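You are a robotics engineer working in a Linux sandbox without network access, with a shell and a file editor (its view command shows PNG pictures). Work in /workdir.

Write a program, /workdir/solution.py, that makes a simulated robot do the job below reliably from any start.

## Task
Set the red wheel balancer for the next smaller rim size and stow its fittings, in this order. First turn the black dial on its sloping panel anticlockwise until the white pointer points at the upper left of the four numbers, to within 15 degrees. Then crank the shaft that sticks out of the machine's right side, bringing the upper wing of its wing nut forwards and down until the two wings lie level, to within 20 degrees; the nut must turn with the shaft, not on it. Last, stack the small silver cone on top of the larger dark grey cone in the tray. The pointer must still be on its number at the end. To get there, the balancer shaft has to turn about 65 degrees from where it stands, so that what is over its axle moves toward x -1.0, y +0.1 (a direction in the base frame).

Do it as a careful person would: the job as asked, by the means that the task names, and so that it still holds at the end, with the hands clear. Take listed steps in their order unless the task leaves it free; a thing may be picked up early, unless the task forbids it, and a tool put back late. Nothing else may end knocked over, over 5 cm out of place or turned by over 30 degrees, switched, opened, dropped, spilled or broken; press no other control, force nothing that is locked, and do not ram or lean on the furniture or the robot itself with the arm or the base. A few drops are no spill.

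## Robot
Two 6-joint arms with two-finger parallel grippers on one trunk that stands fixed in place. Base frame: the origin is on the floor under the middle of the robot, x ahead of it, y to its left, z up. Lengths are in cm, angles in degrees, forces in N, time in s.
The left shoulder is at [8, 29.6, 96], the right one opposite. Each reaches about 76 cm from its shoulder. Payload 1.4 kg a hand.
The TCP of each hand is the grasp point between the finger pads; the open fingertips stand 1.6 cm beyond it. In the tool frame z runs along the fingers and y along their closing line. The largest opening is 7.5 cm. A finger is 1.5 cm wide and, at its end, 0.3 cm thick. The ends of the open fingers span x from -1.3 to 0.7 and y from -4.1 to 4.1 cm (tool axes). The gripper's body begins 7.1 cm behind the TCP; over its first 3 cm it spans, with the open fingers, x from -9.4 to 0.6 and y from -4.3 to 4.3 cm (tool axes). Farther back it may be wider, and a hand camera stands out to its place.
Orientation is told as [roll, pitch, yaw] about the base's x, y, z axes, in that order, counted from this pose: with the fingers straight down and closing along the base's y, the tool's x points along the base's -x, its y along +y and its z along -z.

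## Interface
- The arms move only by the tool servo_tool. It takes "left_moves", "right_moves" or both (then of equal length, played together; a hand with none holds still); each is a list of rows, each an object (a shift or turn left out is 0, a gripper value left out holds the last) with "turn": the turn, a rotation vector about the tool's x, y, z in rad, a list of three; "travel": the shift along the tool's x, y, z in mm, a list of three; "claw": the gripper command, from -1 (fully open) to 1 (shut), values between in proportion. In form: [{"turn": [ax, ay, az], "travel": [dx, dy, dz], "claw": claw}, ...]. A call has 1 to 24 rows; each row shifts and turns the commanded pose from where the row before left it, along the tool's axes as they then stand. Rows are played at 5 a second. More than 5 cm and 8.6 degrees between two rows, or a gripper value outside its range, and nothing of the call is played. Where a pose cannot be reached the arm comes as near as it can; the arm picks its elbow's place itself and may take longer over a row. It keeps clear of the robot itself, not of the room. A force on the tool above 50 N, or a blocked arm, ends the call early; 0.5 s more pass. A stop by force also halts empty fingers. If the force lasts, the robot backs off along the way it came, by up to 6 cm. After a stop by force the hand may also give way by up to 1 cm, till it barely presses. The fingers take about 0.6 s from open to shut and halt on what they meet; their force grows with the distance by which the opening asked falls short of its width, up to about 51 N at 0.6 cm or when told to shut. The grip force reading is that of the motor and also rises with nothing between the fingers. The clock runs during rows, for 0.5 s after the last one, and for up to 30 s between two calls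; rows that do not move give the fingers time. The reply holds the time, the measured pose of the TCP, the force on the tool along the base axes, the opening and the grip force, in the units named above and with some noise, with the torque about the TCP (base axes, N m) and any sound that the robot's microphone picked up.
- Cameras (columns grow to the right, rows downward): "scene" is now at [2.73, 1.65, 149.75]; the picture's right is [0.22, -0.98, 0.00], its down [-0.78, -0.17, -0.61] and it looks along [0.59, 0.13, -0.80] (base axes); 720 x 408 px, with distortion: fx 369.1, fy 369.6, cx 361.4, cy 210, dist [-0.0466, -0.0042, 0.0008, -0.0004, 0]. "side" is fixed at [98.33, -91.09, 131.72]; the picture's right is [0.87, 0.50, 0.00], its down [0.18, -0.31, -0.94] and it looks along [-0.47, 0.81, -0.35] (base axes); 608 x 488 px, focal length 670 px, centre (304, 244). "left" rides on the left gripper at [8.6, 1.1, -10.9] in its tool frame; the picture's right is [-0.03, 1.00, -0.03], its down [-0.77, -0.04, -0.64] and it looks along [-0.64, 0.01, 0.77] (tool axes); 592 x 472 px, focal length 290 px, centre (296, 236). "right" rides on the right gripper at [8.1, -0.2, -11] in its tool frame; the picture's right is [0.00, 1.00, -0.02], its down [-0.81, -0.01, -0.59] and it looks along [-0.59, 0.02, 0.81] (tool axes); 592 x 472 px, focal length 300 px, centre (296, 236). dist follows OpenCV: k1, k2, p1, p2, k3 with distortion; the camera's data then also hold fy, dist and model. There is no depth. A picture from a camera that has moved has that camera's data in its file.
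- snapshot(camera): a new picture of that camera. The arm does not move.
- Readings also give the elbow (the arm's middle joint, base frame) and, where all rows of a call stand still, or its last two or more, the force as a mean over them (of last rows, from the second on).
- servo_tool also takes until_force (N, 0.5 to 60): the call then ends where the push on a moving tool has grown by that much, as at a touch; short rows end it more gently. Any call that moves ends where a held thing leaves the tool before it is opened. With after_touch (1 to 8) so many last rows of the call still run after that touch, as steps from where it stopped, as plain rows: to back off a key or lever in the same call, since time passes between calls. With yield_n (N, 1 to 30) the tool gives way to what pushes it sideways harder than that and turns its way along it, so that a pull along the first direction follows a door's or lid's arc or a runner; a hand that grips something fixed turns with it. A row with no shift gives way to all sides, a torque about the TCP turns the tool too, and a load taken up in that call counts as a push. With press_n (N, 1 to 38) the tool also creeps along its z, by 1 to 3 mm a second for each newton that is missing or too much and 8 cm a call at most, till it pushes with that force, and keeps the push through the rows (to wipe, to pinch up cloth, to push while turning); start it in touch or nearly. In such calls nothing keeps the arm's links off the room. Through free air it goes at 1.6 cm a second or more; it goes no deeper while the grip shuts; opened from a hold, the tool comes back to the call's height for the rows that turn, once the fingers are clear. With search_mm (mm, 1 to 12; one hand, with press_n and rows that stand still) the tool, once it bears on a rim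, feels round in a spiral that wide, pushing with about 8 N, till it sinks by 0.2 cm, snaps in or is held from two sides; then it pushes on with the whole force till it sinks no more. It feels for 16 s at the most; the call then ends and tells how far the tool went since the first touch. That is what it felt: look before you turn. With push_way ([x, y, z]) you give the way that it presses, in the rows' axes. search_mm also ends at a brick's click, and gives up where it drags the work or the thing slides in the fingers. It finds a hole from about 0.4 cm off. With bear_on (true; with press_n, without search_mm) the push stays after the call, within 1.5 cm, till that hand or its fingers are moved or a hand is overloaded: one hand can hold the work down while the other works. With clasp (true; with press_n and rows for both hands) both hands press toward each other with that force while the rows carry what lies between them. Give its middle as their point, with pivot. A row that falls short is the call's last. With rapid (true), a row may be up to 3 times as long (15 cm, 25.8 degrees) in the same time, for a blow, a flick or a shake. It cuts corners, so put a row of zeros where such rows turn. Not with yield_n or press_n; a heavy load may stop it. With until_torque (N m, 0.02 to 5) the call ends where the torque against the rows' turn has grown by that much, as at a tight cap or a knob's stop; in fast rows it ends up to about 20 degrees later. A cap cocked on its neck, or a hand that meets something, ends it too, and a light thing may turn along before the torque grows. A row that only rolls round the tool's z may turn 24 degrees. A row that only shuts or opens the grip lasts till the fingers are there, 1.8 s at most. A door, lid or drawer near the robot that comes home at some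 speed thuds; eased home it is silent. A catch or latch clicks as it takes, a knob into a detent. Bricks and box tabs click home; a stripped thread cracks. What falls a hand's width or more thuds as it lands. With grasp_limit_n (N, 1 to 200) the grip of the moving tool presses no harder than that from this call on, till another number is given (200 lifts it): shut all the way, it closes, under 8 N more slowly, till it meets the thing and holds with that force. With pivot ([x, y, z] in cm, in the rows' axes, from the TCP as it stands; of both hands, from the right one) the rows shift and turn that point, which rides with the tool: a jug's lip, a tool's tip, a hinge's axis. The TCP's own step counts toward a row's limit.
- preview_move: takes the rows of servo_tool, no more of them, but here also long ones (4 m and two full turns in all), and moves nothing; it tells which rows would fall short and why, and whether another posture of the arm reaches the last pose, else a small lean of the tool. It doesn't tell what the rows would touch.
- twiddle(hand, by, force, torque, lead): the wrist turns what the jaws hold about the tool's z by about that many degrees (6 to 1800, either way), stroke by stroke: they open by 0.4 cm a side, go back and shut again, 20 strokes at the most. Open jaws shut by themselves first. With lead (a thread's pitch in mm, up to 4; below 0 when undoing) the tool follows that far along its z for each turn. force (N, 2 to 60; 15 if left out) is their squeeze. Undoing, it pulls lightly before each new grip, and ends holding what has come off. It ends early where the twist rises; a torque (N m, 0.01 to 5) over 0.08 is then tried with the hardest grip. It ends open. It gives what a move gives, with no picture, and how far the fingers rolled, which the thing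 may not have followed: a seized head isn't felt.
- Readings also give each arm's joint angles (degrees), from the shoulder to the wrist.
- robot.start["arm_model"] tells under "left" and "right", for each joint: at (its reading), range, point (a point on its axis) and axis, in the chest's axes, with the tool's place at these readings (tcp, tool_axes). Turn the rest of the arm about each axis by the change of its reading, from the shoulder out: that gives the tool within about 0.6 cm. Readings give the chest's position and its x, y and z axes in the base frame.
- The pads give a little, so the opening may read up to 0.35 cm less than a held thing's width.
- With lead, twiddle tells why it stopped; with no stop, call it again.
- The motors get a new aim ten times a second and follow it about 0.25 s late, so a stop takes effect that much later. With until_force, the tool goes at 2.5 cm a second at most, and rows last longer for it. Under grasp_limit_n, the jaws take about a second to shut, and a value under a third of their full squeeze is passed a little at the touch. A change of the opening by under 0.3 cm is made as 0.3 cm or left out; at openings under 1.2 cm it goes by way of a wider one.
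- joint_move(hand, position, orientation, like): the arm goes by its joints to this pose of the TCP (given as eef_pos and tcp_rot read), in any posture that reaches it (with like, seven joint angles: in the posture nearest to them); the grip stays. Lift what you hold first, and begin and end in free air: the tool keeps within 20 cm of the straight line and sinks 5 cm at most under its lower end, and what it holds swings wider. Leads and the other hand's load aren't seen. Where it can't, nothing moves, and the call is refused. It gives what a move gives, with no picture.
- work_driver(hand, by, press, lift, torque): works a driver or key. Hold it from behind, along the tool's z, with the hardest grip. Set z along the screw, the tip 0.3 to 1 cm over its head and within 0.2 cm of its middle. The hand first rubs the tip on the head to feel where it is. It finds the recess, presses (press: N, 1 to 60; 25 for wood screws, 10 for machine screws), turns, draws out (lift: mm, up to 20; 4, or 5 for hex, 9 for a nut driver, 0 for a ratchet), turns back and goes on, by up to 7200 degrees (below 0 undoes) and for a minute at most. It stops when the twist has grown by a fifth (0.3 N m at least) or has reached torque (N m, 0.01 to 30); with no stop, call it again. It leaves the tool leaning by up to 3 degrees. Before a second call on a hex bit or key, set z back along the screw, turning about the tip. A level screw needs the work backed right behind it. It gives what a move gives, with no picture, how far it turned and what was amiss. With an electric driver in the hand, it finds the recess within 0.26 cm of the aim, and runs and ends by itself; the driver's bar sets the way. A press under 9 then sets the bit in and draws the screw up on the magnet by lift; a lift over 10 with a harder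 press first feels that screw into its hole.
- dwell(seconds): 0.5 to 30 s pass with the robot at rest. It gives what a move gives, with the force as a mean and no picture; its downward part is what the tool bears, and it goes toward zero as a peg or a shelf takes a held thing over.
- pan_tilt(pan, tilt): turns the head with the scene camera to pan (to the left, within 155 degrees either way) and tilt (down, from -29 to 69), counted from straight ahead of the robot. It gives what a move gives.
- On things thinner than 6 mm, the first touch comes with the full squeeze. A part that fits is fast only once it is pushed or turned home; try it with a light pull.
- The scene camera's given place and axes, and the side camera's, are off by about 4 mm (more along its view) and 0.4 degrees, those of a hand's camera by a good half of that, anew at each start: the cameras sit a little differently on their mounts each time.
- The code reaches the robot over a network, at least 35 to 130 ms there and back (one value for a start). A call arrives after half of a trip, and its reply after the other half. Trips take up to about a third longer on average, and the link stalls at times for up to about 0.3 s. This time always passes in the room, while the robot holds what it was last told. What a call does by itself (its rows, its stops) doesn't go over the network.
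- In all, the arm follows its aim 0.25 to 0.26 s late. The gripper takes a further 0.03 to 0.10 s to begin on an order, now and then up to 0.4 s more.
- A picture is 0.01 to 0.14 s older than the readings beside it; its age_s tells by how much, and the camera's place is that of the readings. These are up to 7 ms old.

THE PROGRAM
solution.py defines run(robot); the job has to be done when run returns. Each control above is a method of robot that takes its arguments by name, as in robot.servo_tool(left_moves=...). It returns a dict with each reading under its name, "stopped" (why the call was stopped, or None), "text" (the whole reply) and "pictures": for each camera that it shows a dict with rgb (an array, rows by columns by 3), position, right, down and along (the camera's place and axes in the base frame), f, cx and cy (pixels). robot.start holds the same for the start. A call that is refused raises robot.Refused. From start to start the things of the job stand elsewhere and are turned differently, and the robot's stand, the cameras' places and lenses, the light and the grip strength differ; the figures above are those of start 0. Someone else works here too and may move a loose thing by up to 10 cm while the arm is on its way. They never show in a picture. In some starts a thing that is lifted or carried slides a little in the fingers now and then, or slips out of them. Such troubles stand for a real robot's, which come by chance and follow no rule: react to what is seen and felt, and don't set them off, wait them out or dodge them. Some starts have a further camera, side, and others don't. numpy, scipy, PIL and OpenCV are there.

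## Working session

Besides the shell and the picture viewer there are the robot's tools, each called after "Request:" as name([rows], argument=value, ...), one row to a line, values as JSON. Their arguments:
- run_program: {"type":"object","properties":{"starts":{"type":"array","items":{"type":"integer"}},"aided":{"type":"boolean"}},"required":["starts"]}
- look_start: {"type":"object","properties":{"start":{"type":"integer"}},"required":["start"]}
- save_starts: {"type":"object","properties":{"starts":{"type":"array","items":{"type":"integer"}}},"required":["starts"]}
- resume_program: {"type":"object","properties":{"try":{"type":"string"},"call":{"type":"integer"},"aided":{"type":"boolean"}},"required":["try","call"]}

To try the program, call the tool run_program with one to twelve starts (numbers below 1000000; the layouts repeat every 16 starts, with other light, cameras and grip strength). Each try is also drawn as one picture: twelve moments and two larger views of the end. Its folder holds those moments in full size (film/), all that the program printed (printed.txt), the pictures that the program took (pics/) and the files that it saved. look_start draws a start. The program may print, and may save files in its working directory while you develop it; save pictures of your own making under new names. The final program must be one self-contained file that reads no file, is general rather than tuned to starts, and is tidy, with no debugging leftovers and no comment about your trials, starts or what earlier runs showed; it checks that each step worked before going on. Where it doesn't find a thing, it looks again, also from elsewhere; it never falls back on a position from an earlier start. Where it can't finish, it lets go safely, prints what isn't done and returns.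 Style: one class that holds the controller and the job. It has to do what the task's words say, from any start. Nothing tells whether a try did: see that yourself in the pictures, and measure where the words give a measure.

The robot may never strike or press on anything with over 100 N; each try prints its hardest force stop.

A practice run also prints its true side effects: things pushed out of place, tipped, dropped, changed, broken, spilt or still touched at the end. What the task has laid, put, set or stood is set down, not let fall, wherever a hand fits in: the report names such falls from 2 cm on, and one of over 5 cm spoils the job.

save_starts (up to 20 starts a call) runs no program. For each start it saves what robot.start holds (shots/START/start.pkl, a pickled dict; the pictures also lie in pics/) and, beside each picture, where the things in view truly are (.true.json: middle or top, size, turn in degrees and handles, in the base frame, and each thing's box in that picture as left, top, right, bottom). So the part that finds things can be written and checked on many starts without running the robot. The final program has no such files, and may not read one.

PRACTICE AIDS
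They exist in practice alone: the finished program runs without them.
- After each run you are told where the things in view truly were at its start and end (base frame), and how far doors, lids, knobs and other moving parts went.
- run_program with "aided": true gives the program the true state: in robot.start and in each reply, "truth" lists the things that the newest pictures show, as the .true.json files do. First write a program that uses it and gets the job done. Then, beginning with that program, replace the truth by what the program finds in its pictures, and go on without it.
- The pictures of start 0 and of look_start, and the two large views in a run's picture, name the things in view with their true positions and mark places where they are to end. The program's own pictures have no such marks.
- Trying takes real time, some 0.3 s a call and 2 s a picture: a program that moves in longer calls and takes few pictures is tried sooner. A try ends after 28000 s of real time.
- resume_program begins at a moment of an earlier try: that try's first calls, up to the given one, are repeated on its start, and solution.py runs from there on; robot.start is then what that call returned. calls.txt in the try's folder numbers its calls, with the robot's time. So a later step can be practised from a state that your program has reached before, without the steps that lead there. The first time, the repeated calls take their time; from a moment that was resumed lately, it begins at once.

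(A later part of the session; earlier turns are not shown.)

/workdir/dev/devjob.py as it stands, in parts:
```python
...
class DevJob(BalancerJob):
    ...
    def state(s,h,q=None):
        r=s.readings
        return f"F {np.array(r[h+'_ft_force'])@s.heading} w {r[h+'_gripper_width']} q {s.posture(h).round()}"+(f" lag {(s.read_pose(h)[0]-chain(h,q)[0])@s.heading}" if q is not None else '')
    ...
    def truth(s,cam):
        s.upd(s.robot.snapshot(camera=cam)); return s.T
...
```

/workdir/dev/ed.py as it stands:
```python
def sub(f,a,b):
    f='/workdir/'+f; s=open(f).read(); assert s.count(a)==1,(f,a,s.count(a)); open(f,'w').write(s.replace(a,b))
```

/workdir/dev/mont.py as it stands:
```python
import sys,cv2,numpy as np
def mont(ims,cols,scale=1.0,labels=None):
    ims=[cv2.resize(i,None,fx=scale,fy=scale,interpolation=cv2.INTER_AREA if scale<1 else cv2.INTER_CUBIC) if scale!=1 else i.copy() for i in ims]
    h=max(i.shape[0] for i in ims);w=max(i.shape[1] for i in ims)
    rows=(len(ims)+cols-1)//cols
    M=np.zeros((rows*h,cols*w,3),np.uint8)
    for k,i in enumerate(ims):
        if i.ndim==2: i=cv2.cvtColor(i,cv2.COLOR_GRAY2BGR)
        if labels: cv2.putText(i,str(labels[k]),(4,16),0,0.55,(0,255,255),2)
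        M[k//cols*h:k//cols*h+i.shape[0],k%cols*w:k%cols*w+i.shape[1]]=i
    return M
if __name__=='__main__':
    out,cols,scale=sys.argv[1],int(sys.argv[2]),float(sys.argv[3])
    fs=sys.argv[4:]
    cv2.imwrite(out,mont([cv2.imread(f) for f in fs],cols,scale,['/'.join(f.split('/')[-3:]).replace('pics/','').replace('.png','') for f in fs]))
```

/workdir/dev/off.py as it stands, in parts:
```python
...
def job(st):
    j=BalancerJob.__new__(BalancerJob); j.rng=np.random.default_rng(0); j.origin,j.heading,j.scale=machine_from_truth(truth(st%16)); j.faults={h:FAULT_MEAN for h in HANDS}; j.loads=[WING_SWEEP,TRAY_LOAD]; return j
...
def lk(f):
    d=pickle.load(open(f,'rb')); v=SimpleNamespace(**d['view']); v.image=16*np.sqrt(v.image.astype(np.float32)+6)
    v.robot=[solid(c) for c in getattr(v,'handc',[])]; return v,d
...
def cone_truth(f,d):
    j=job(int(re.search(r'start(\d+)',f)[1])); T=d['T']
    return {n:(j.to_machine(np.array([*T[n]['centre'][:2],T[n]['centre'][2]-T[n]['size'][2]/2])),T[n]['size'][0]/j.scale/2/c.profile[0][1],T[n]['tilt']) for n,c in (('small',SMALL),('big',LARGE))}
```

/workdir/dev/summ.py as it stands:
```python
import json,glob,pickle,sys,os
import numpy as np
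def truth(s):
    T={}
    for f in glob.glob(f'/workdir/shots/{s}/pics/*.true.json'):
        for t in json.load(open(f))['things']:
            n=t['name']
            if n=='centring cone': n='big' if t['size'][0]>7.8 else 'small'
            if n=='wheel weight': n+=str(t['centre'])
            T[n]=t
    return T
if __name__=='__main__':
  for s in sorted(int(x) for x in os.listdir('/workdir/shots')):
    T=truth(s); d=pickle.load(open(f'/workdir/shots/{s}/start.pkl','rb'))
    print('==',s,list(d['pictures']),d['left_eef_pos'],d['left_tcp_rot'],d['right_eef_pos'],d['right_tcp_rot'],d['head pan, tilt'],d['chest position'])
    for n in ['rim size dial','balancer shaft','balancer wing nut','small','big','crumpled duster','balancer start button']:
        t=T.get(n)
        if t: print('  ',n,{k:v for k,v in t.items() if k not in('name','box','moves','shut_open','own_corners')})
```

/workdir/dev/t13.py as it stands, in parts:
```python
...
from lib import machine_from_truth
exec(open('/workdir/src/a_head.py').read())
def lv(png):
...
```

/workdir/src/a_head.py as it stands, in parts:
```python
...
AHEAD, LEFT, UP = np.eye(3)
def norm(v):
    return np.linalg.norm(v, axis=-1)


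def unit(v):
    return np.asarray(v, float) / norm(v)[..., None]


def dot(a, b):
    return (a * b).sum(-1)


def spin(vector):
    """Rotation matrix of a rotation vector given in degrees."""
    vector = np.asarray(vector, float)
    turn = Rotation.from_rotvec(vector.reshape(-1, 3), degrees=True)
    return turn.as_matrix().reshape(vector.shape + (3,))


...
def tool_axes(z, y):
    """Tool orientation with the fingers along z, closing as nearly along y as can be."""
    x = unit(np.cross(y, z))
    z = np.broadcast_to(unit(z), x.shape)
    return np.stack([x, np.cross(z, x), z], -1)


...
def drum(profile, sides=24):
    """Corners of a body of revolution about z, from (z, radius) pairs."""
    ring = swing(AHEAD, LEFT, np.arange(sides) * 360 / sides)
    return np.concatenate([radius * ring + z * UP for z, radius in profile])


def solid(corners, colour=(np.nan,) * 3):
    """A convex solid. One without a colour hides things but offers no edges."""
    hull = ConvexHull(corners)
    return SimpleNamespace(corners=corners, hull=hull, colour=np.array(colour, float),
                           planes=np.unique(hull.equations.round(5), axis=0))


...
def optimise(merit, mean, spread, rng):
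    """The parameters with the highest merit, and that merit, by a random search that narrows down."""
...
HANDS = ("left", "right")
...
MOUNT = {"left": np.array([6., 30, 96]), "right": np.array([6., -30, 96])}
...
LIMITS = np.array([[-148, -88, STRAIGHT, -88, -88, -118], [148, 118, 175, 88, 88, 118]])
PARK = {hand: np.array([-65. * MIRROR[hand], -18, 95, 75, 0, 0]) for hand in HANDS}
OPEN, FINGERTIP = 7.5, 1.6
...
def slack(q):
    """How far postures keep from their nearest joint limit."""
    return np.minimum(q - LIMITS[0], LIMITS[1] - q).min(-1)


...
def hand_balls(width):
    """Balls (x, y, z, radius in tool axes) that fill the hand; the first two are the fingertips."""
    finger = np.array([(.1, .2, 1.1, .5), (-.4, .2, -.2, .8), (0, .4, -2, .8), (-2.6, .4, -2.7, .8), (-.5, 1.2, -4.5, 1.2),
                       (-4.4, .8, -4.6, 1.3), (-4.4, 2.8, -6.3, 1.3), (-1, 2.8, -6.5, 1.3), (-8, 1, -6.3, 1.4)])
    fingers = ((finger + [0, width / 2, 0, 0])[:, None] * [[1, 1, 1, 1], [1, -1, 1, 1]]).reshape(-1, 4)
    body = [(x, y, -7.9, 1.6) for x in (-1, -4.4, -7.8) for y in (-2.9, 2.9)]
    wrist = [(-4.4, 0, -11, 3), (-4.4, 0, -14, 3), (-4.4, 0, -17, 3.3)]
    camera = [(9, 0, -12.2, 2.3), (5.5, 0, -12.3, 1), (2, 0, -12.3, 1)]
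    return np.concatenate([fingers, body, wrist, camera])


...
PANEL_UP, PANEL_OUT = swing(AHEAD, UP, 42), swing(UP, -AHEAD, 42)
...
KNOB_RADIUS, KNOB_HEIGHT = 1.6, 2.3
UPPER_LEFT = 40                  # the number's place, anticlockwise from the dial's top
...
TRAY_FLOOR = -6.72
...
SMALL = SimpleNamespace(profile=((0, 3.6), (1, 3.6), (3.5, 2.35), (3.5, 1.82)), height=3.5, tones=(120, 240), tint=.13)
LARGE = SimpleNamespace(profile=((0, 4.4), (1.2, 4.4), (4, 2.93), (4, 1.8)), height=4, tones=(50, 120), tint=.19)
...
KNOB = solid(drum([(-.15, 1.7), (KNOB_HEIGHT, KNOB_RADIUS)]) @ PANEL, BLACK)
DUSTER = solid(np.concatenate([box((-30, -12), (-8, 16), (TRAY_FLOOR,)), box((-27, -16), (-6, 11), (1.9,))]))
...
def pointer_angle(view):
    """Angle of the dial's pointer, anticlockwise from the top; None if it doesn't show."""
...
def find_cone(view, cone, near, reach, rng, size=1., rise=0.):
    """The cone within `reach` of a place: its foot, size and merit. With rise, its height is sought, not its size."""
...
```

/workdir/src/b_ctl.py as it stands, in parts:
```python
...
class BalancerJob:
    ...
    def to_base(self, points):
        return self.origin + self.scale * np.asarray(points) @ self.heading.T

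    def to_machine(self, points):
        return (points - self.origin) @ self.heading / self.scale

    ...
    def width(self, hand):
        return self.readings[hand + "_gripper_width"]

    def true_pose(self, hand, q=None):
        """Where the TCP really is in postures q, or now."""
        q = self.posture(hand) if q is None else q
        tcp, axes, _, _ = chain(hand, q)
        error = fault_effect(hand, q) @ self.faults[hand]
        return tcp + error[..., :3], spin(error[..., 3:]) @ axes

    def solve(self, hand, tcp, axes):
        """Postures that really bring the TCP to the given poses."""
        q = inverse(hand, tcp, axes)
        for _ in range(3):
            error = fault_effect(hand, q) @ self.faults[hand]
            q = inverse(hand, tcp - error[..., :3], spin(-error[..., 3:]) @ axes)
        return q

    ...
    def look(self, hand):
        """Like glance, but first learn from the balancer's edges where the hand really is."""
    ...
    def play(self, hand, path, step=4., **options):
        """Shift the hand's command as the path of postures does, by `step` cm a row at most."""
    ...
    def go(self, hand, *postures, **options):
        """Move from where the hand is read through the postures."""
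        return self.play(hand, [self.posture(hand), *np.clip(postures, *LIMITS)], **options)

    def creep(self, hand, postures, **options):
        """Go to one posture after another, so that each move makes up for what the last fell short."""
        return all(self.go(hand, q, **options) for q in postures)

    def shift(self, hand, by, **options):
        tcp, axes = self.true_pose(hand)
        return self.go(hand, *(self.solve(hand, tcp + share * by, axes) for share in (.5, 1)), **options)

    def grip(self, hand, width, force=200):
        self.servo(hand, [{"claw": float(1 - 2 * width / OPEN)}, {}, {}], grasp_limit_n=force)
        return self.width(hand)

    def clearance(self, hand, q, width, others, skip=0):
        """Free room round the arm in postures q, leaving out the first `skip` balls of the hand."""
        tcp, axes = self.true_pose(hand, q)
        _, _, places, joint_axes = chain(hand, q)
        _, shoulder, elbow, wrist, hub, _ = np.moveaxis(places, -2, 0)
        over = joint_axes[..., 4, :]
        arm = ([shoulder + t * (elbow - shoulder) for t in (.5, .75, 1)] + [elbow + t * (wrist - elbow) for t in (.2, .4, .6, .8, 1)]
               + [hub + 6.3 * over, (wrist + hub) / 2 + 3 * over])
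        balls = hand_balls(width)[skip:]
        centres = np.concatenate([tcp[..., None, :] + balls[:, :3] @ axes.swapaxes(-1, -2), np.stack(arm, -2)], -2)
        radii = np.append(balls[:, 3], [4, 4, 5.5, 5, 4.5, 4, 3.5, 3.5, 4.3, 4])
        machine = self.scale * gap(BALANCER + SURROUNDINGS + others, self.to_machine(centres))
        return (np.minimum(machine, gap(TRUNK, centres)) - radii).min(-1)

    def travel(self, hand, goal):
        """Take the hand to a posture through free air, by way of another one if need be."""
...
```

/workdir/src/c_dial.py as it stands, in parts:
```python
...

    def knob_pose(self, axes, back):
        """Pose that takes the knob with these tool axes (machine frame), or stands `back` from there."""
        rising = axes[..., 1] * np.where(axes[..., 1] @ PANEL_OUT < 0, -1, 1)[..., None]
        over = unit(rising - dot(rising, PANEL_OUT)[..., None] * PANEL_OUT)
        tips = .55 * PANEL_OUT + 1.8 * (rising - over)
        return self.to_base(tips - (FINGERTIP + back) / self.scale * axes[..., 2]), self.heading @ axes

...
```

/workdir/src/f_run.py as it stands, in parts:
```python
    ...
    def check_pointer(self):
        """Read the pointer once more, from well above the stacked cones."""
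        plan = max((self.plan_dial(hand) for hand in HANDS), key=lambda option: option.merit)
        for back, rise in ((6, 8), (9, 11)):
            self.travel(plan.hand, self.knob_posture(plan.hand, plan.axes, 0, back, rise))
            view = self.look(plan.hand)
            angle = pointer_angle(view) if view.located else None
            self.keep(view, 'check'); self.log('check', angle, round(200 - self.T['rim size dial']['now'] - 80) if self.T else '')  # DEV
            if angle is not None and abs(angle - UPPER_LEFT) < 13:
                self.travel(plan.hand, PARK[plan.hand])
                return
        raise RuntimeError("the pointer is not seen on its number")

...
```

View /workdir/view/m1.png

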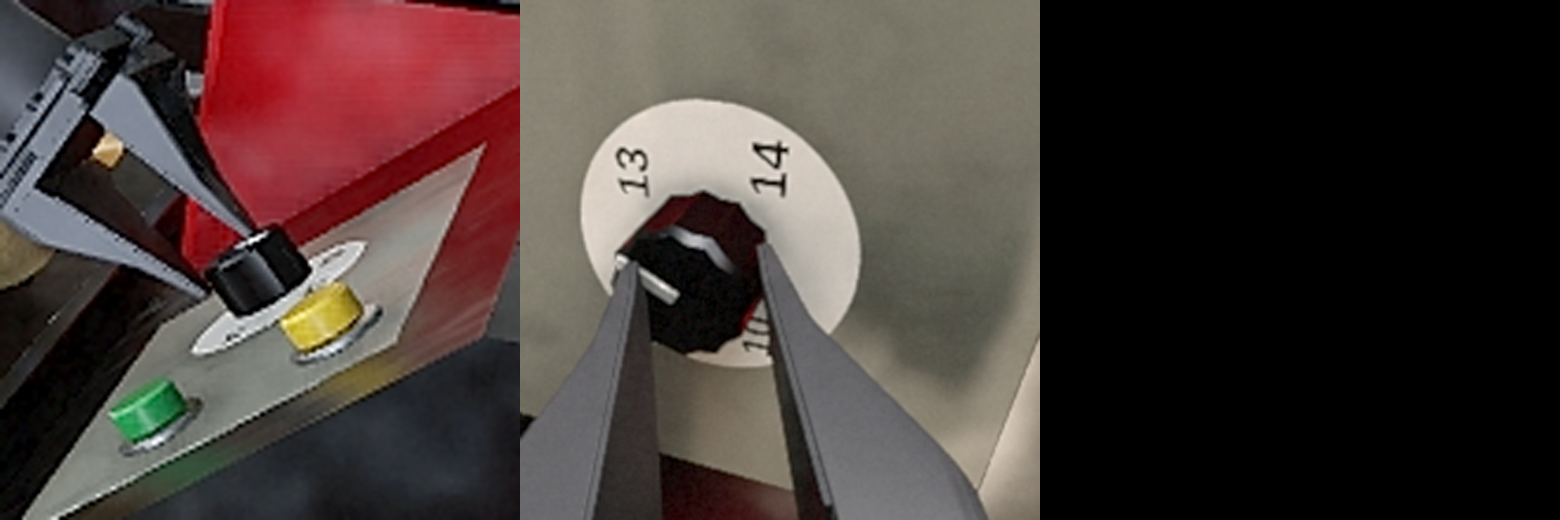

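```bash
cd /workdir/dev && python - <<'E'
from ed import sub
f='src/a_head.py'
sub(f,"""    body = [(x, y, -7.9, 1.6) for x in (-1, -4.4, -7.8) for y in (-2.9, 2.9)]
    wrist = [(-4.4, 0, -11, 3),""","""    body = [(x, y, -7.9, 1.5) for x in (-.5, -3.1, -5.7, -8.3) for y in (-3.7, 3.7)]
    wrist = [(-7.8, 0, -10.3, 2.4), (-4.4, 0, -11, 3),""")
f='src/b_ctl.py'
sub(f,"+ [hub + 6.3 * over, (wrist + hub) / 2 + 3 * over])","+ [hub + 6.3 * over, (wrist + hub) / 2 + 3 * over, (wrist + hub) / 2 + 7.3 * over])")
sub(f,"3.5, 3.5, 4.3, 4])","3.5, 3.5, 4.5, 4, 3])")
f='src/c_dial.py'
s=open('/workdir/'+f).read(); s=s[:s.index("    def knob_pose")]+'''    def knob_pose(self, plan, roll, back):
        """Pose that takes the knob, rolled anticlockwise from the stroke's middle, or stands `back` from there."""
        axes = plan.axes @ spin(np.multiply.outer(-roll, UP))
        rising = axes[..., 1] * np.where(axes[..., 1] @ PANEL_OUT < 0, -1, 1)[..., None]
        over = unit(rising - dot(rising, PANEL_OUT)[..., None] * PANEL_OUT)
        tips = plan.height * PANEL_OUT + 1.8 * (rising - over) + .15 * axes[..., 0]
        return self.to_base(tips - (FINGERTIP + back) / self.scale * axes[..., 2]), self.heading @ axes

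    def knob_posture(self, plan, roll, back=0, rise=0):
        tcp, axes = self.knob_pose(plan, roll, back)
        return self.solve(plan.hand, tcp + rise * UP, axes)

    def plan_dial(self, hand, margin=1.2):
        """The best way for this hand to turn the knob: tool axes (machine frame), half stroke, fingertips' height."""
        def plan(x):
            return SimpleNamespace(hand=hand, axes=tool_axes(x[..., :3], x[..., 3:6]), stroke=x[..., 6].clip(12, 23), height=.5)

        def merit(x):
            plans = plan(x)
            rolls = (-plans.stroke, plans.stroke)
            q = np.array([self.knob_posture(plans, roll, *off) for off in ((0, 0), (4, 2)) for roll in rolls])
            room = self.clearance(hand, np.array([*q, self.knob_posture(plans, 0, 6, 5)]), 5, self.loads, skip=6).min(0)
            soft_room = self.clearance(hand, q[:2], 5, [DUSTER], skip=6).min(0)
            short = np.max([norm(self.true_pose(hand, at)[0] - self.knob_pose(plans, roll, 0)[0]) for at, roll in zip(q, rolls)], 0)
            askew, tilt, _ = (PANEL_OUT @ plans.axes).T
            self.note = (room[0], soft_room[0], plans.stroke[0], np.degrees(np.arcsin(askew[0])), np.degrees(np.arcsin(tilt[0])), q[0, 0])  # DEV
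            return (2.5 * np.minimum(room, margin) + .6 * np.minimum(room, 2.5) + .8 * np.minimum(soft_room, 2)
                    + np.minimum(slack(q).min(0), 8) / 4 + np.minimum(q[..., 2].min(0), 45) / 25
                    + plans.stroke / 10 - 5 * short - 6 * tilt ** 2 - 30 * askew ** 2)

        fingers = unit(-self.to_machine(MOUNT[hand])) - .3 * UP
        x, value = optimise(merit, [*fingers, *LEFT, 15], [.3] * 3 + [9] * 3 + [5], self.rng)
        return SimpleNamespace(**vars(plan(x)), merit=value)

    def read_pointer(self, plan):
        """The pointer's angle, from the first place before the dial where it shows."""
        for back, rise in ((4, 2), (6, 5), (11, 8)):
            self.go(plan.hand, self.knob_posture(plan, 0, back, rise))
            view = self.look(plan.hand)
            angle = pointer_angle(view) if view.located else None
            if angle is not None:
                return angle
        raise RuntimeError("the dial's pointer cannot be seen")

    def stroke_dial(self, plan, roll):
        """Pinch the knob, roll the hand anticlockwise from -roll to roll, and let go. False if the way was barred."""
        hand = plan.hand
        self.grip(hand, self.scale * np.interp(abs(plan.axes[:, 1] @ PANEL_OUT), (.15, .55), (5.8, 4.8)))
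        if not self.creep(hand, [self.knob_posture(plan, -roll, back, rise) for back, rise in ((4, 1), (3.2, .3), (2.4, 0))]):
            return False
        self.look(hand)
        self.creep(hand, [self.knob_posture(plan, -roll, back) for back in (1.7, 1.1, .5, 0)], until_force=35)
        self.log('  in', self.state(hand, self.knob_posture(plan, -roll)))  # DEV
        if norm(self.true_pose(hand)[0] - self.knob_pose(plan, -roll, 0)[0]) > 1.4:
            return False
        self.grip(hand, 0, 12)
        path = [self.knob_posture(plan, angle) for angle in np.linspace(-roll, roll, 2 + int(abs(roll) / 4))]
        for leg in zip(path, path[1:]):
            if self.width(hand) > 1:
                self.play(hand, leg)
        self.log('  rolled', self.state(hand, self.knob_posture(plan, roll)))  # DEV
        if self.width(hand) < 2 * KNOB_RADIUS * self.scale - .1:
            # The fingers had only the knob's edge, so the next pinch goes deeper.
            plan.height = max(plan.height - .3, -.2)
        self.grip(hand, max(self.width(hand) + .8, 4.2))
        self.shift(hand, -3.5 * self.true_pose(hand)[1][:, 2] + .7 * UP, step=1.5)
        return True

    def set_dial(self):
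        plan = max((self.plan_dial(hand) for hand in HANDS), key=lambda option: option.merit)
        hand = plan.hand
        self.grip(hand, 5)
        self.travel(hand, self.knob_posture(plan, 0, 10, 6))
        self.look(hand)
        plan = self.plan_dial(hand)
        self.log('plan', hand, np.array(self.note[:5]), self.note[5])  # DEV
        self.travel(hand, self.knob_posture(plan, 0, 6, 4))
        self.look(hand)
        barred = 0
        for strokes in itertools.count():
            missing = UPPER_LEFT - self.read_pointer(plan)
            self.log('missing', missing, round(self.T['rim size dial']['now'] - 80) if self.T else '')  # DEV
            if abs(missing) <= (6 if strokes < 8 else 10):
                break
            if strokes == 16 or barred == 4:
                raise RuntimeError("the pointer does not come to its number")
            if not self.stroke_dial(plan, np.clip(.5 * missing, -plan.stroke, plan.stroke)):
                barred += 1
                self.go(hand, self.knob_posture(plan, 0, 6, 3))
                plan = self.plan_dial(hand, margin=1.5 + barred)
                self.log('plan', hand, np.array(self.note[:5]), self.note[5])  # DEV
                self.travel(hand, self.knob_posture(plan, 0, 6, 4))
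        self.go(hand, self.knob_posture(plan, 0, 10, 6))
        self.travel(hand, PARK[hand])
'''
open('/workdir/'+f,'w').write(s)
sub('src/f_run.py',"((6, 8), (9, 11)):\n            self.travel(plan.hand, self.knob_posture(plan.hand, plan.axes, 0, back, rise))","((9, 7), (12, 10)):\n            self.travel(plan.hand, self.knob_posture(plan, 0, back, rise))")
E
cat > t14.py <<'E'
from off import *
for st in range(16):
    j=job(st); R=[]
    for h in HANDS: p=j.plan_dial(h); R.append((p.merit,p,j.note))
    m,p,n=max(R,key=lambda r:r[0]); A=((4,2),(6,3),(6,5),(10,6),(11,8))
    K=np.array([j.knob_posture(p,0,*a) for a in A]); c=j.clearance(p.hand,K.clip(*LIMITS),5,j.loads+[KNOB]); cd=j.clearance(p.hand,K.clip(*LIMITS),5,[DUSTER],6)
    T=truth(st); B=j.to_machine(np.array(T['big']['centre'])); B[2]=TRAY_FLOOR+4
    j.loads.append(solid(B + drum([(-LARGE.height, 5), (SMALL.height + .5, 4)])))
    d=max((j.plan_dial(h) for h in HANDS),key=lambda o:o.merit); K=np.array([j.knob_posture(d,0,*a) for a in((9,7),(12,10))])
    print(st,p.hand,np.array([r[0] for r in R]),np.array(n[:5]),n[5].round(),c,cd[[1,3]],d.hand,j.clearance(d.hand,K.clip(*LIMITS),7.5,j.loads+[KNOB,DUSTER]))
E
python t14.py | sed 's/  */ /g'
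```

```text
0 left [11.9 -9. ] [ 2.2 2. 23. 2.1 7.5] [-17. 54. 70. 6. 14. 94.] [2.2 2.2 2.2 2.5 3. ] [2.2 4.9] left [2.3 3.1]
1 left [ 11.9 -32.3] [ 2.6 2. 21.6 2.5 9.7] [-13. 59. 59. 11. 16. 95.] [2.9 2.9 2.7 2.8 3.6] [2.9 5.4] left [2.6 3.4]
2 left [ 8.9 -88.3] [ 3. 0.7 19.6 -3.1 -24.9] [ 4. 69. 25. 17. 1. -70.] [2.8 5.3 5.3 5.8 5.8] [1.2 5.8] left [4. 6.2]
3 right [-5.3 6.3] [ 1.2 -0.4 12. 7.7 23. ] [ 20. 60. 42. 23. -34. 107.] [3. 5.1 4.9 5. 5.3] [3.3 7.3] right [4.1 5.3]
4 right [-20.8 6.5] [ 1.2 -0.1 12. 8.1 22.5] [ 17. 60. 43. 21. -33. 108.] [3. 5.2 4.9 5. 5.3] [3.5 7. ] right [4.2 5.1]
5 left [ 7.2 -9. ] [ 2.5 0.2 12. -0.6 -29.9] [-19. 77. 22. 7. 14. -80.] [2.6 3.8 3.8 5.3 6.3] [0.1 4.3] left [3.7 7.3]
6 left [ 7.8 -42.8] [ 2.6 0.2 15.1 -1.6 -27.7] [-10. 74. 23. 12. 7. -79.] [2.7 4.9 4.9 5.7 6.3] [0.4 4.8] left [4. 6.7]
7 left [1.8 1.1] [ 0.9 -2.9 12. -3. 42.4] [-26. 80. 28. -15. -12. 97.] [2.2 4.1 5.6 4.8 6.9] [-1.9 0.3] right [0.5 3.9]
8 right [-20.6 4.8] [ 1.2 -1.8 12. 6.7 29.5] [ 20. 62. 41. 14. -40. 108.] [2.6 5.1 5.4 5.8 5.8] [1.8 6.1] right [4.6 6.4]
9 left [ 6.8 -3.8] [ 1.9 0.1 12. 5.3 26.3] [-21. 83. 31. -3. -20. 110.] [2.9 5.4 4.6 5.5 6.4] [1.1 5.5] left [4. 6.8]
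10 left [ 11.4 -53.2] [ 2.1 2. 20.3 3.9 10.5] [-9. 65. 57. 6. 17. 92.] [3. 2.9 2.7 3. 3.8] [2.9 5.6] left [2.6 3.8]
11 left [ 7.3 -78.4] [ 2.5 0.1 13.5 -2.6 -30. ] [ -2. 74. 22. 9. 8. -75.] [2.6 4.5 4.5 5.6 6.5] [0.1 4.3] left [3.9 7.1]
12 left [ 8.5 -35.3] [ 3.1 1. 13.5 -0.9 -25.3] [-12. 74. 23. 15. 10. -80.] [2.8 4.5 4.5 4.9 6. ] [1.1 4.9] left [3.9 6.5]
13 left [ 9.4 -65.8] [ 2.5 1.3 12. -1.9 -20.6] [ -2. 74. 35. 6. 6. -75.] [2.9 3.3 3.8 4.7 5.6] [2.5 6.6] left [3.3 5.9]
14 right [-63.5 11.2] [ 2.5 1.8 23. -7.2 -12.6] [ 4. 55. 43. 34. -35. -30.] [3.3 3.7 3.5 4.1 4.6] [3.7 5.8] right [3.9 5.1]
15 left [10.8 -3.2] [ 1.5 1.9 17.9 0.6 -10.3] [-13. 64. 48. 14. 4. -71.] [2.2 2.6 2.7 3.1 3.9] [2.6 5.5] left [2.2 3.9]
```

```bash
cd /workdir/dev && cat > t32.py <<'E'
from off import *
rng=np.random.default_rng(0)
for f in sorted(glob.glob('/workdir/runs/02[01]*/v*_end.pkl'))+sorted(glob.glob('/workdir/runs/02[01]*/v*_head.pkl')):
    v,d=lk(f); T=cone_truth(f,d)
    s=find_cone(v,SMALL,TRAY_MIDDLE,20,rng); v.robot.append(solid(s.foot+s.size*drum(SMALL.profile)*[1.08,1.08,1]))
    l=find_cone(v,LARGE,TRAY_MIDDLE,20,rng); k=1-4/(v.eye[2]-TRAY_FLOOR); top=v.eye+k*(s.foot-v.eye)
    u=find_cone(v,LARGE,top-4*UP,3,rng,s.size*k)
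    print(f[18:],f'small {s.merit:.2f} s{s.size:.2f} large {l.merit:.2f} at {norm((l.foot-top)[:2]):.1f} under {u.merit:.2f}',(u.foot-top)[:2],'true',(T['big'][0]-T['small'][0])[:2])
E
python t32.py
```

```text
start14/v007_end.pkl small 0.65 s1.04 large 0.35 at 1.9 under 0.49 [2.5 1.1] true [0.7 0.4]
start4/v008_end.pkl small 0.72 s1.05 large 0.39 at 0.5 under 0.39 [-0.5 -0.3] true [-0.5  0.1]
start7/v006_end.pkl small 0.66 s1.01 large 0.40 at 0.5 under 0.45 [-0.  -0.6] true [-0.2  0.1]
start9/v008_end.pkl small 0.81 s1.02 large 0.63 at 3.2 under 0.65 [1.2 3.1] true [-0.5 -0. ]
start33/v010_end.pkl small 0.67 s0.98 large 0.44 at 0.7 under 0.44 [-0.4 -0.6] true [-0.6  0. ]
start34/v008_end.pkl small 0.70 s1.06 large 0.40 at 0.4 under 0.40 [-0.3  0. ] true [-0.1  0.2]
start38/v008_end.pkl small 0.69 s1.00 large 0.41 at 0.2 under 0.41 [-0.3 -0.1] true [-0.3  0.1]
start42/v008_end.pkl small 0.69 s1.02 large 0.53 at 0.5 under 0.53 [-0.4  0.1] true [-0.4  0.3]
start44/v008_end.pkl small 0.72 s0.99 large 0.39 at 0.2 under 0.39 [-0.2 -0.1] true [-0.2 -0.1]
start45/v014_end.pkl small 0.76 s1.04 large 0.39 at 0.7 under 0.38 [-0.4 -0.7] true [-1.6  0.7]
start46/v010_end.pkl small 0.70 s1.05 large 0.39 at 0.5 under 0.39 [-0.3 -0.4] true [-0.1  0.1]
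start47/v008_end.pkl small 0.70 s0.99 large 0.38 at 0.4 under 0.48 [2.2 0.7] true [-0.3  0.2]
start14/v004_head.pkl small 0.65 s1.02 large 0.55 at 14.1 under 0.59 [2.3 2.2] true [  4.3 -14.8]
start4/v005_head.pkl small 0.73 s0.97 large 0.59 at 11.8 under 0.64 [2.1 2.8] true [  1.2 -14.2]
start7/v003_head.pkl small 0.72 s0.96 large 0.50 at 13.2 under 0.55 [1.7 3.2] true [  1.9 -15.7]
start9/v003_head.pkl small 0.77 s0.93 large 0.61 at 8.4 under 0.65 [1.1 3.5] true [  1.5 -11.2]
start33/v003_head.pkl small 0.74 s0.92 large 0.58 at 11.7 under 0.53 [2.3 1.3] true [  1.2 -12.5]
start34/v003_head.pkl small 0.66 s0.96 large 0.68 at 10.7 under 0.41 [2.9 2. ] true [  2.2 -11.5]
start38/v003_head.pkl small 0.65 s0.98 large 0.63 at 10.8 under 0.58 [2.8 1.7] true [  2.  -11.6]
start42/v003_head.pkl small 0.76 s0.95 large 0.65 at 13.3 under 0.59 [2.3 1.3] true [  2.4 -13.8]
start44/v003_head.pkl small 0.67 s0.93 large 0.64 at 15.6 under 0.50 [2.8 1.3] true [  2.9 -15.8]
start45/v003_head.pkl small 0.75 s0.93 large 0.60 at 15.7 under 0.54 [2.8 1.1] true [  2.2 -16.1]
start45/v007_head.pkl small 0.77 s0.99 large 0.64 at 8.4 under 0.69 [3.  0.8] true [ 0.4 -8.5]
start46/v004_head.pkl small 0.76 s1.03 large 0.66 at 14.2 under 0.35 [ 0.4 -0.5] true [  4.3 -14.8]
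start47/v003_head.pkl small 0.72 s0.90 large 0.56 at 10.2 under 0.71 [2.1 1.1] true [  0.5 -10.9]
```

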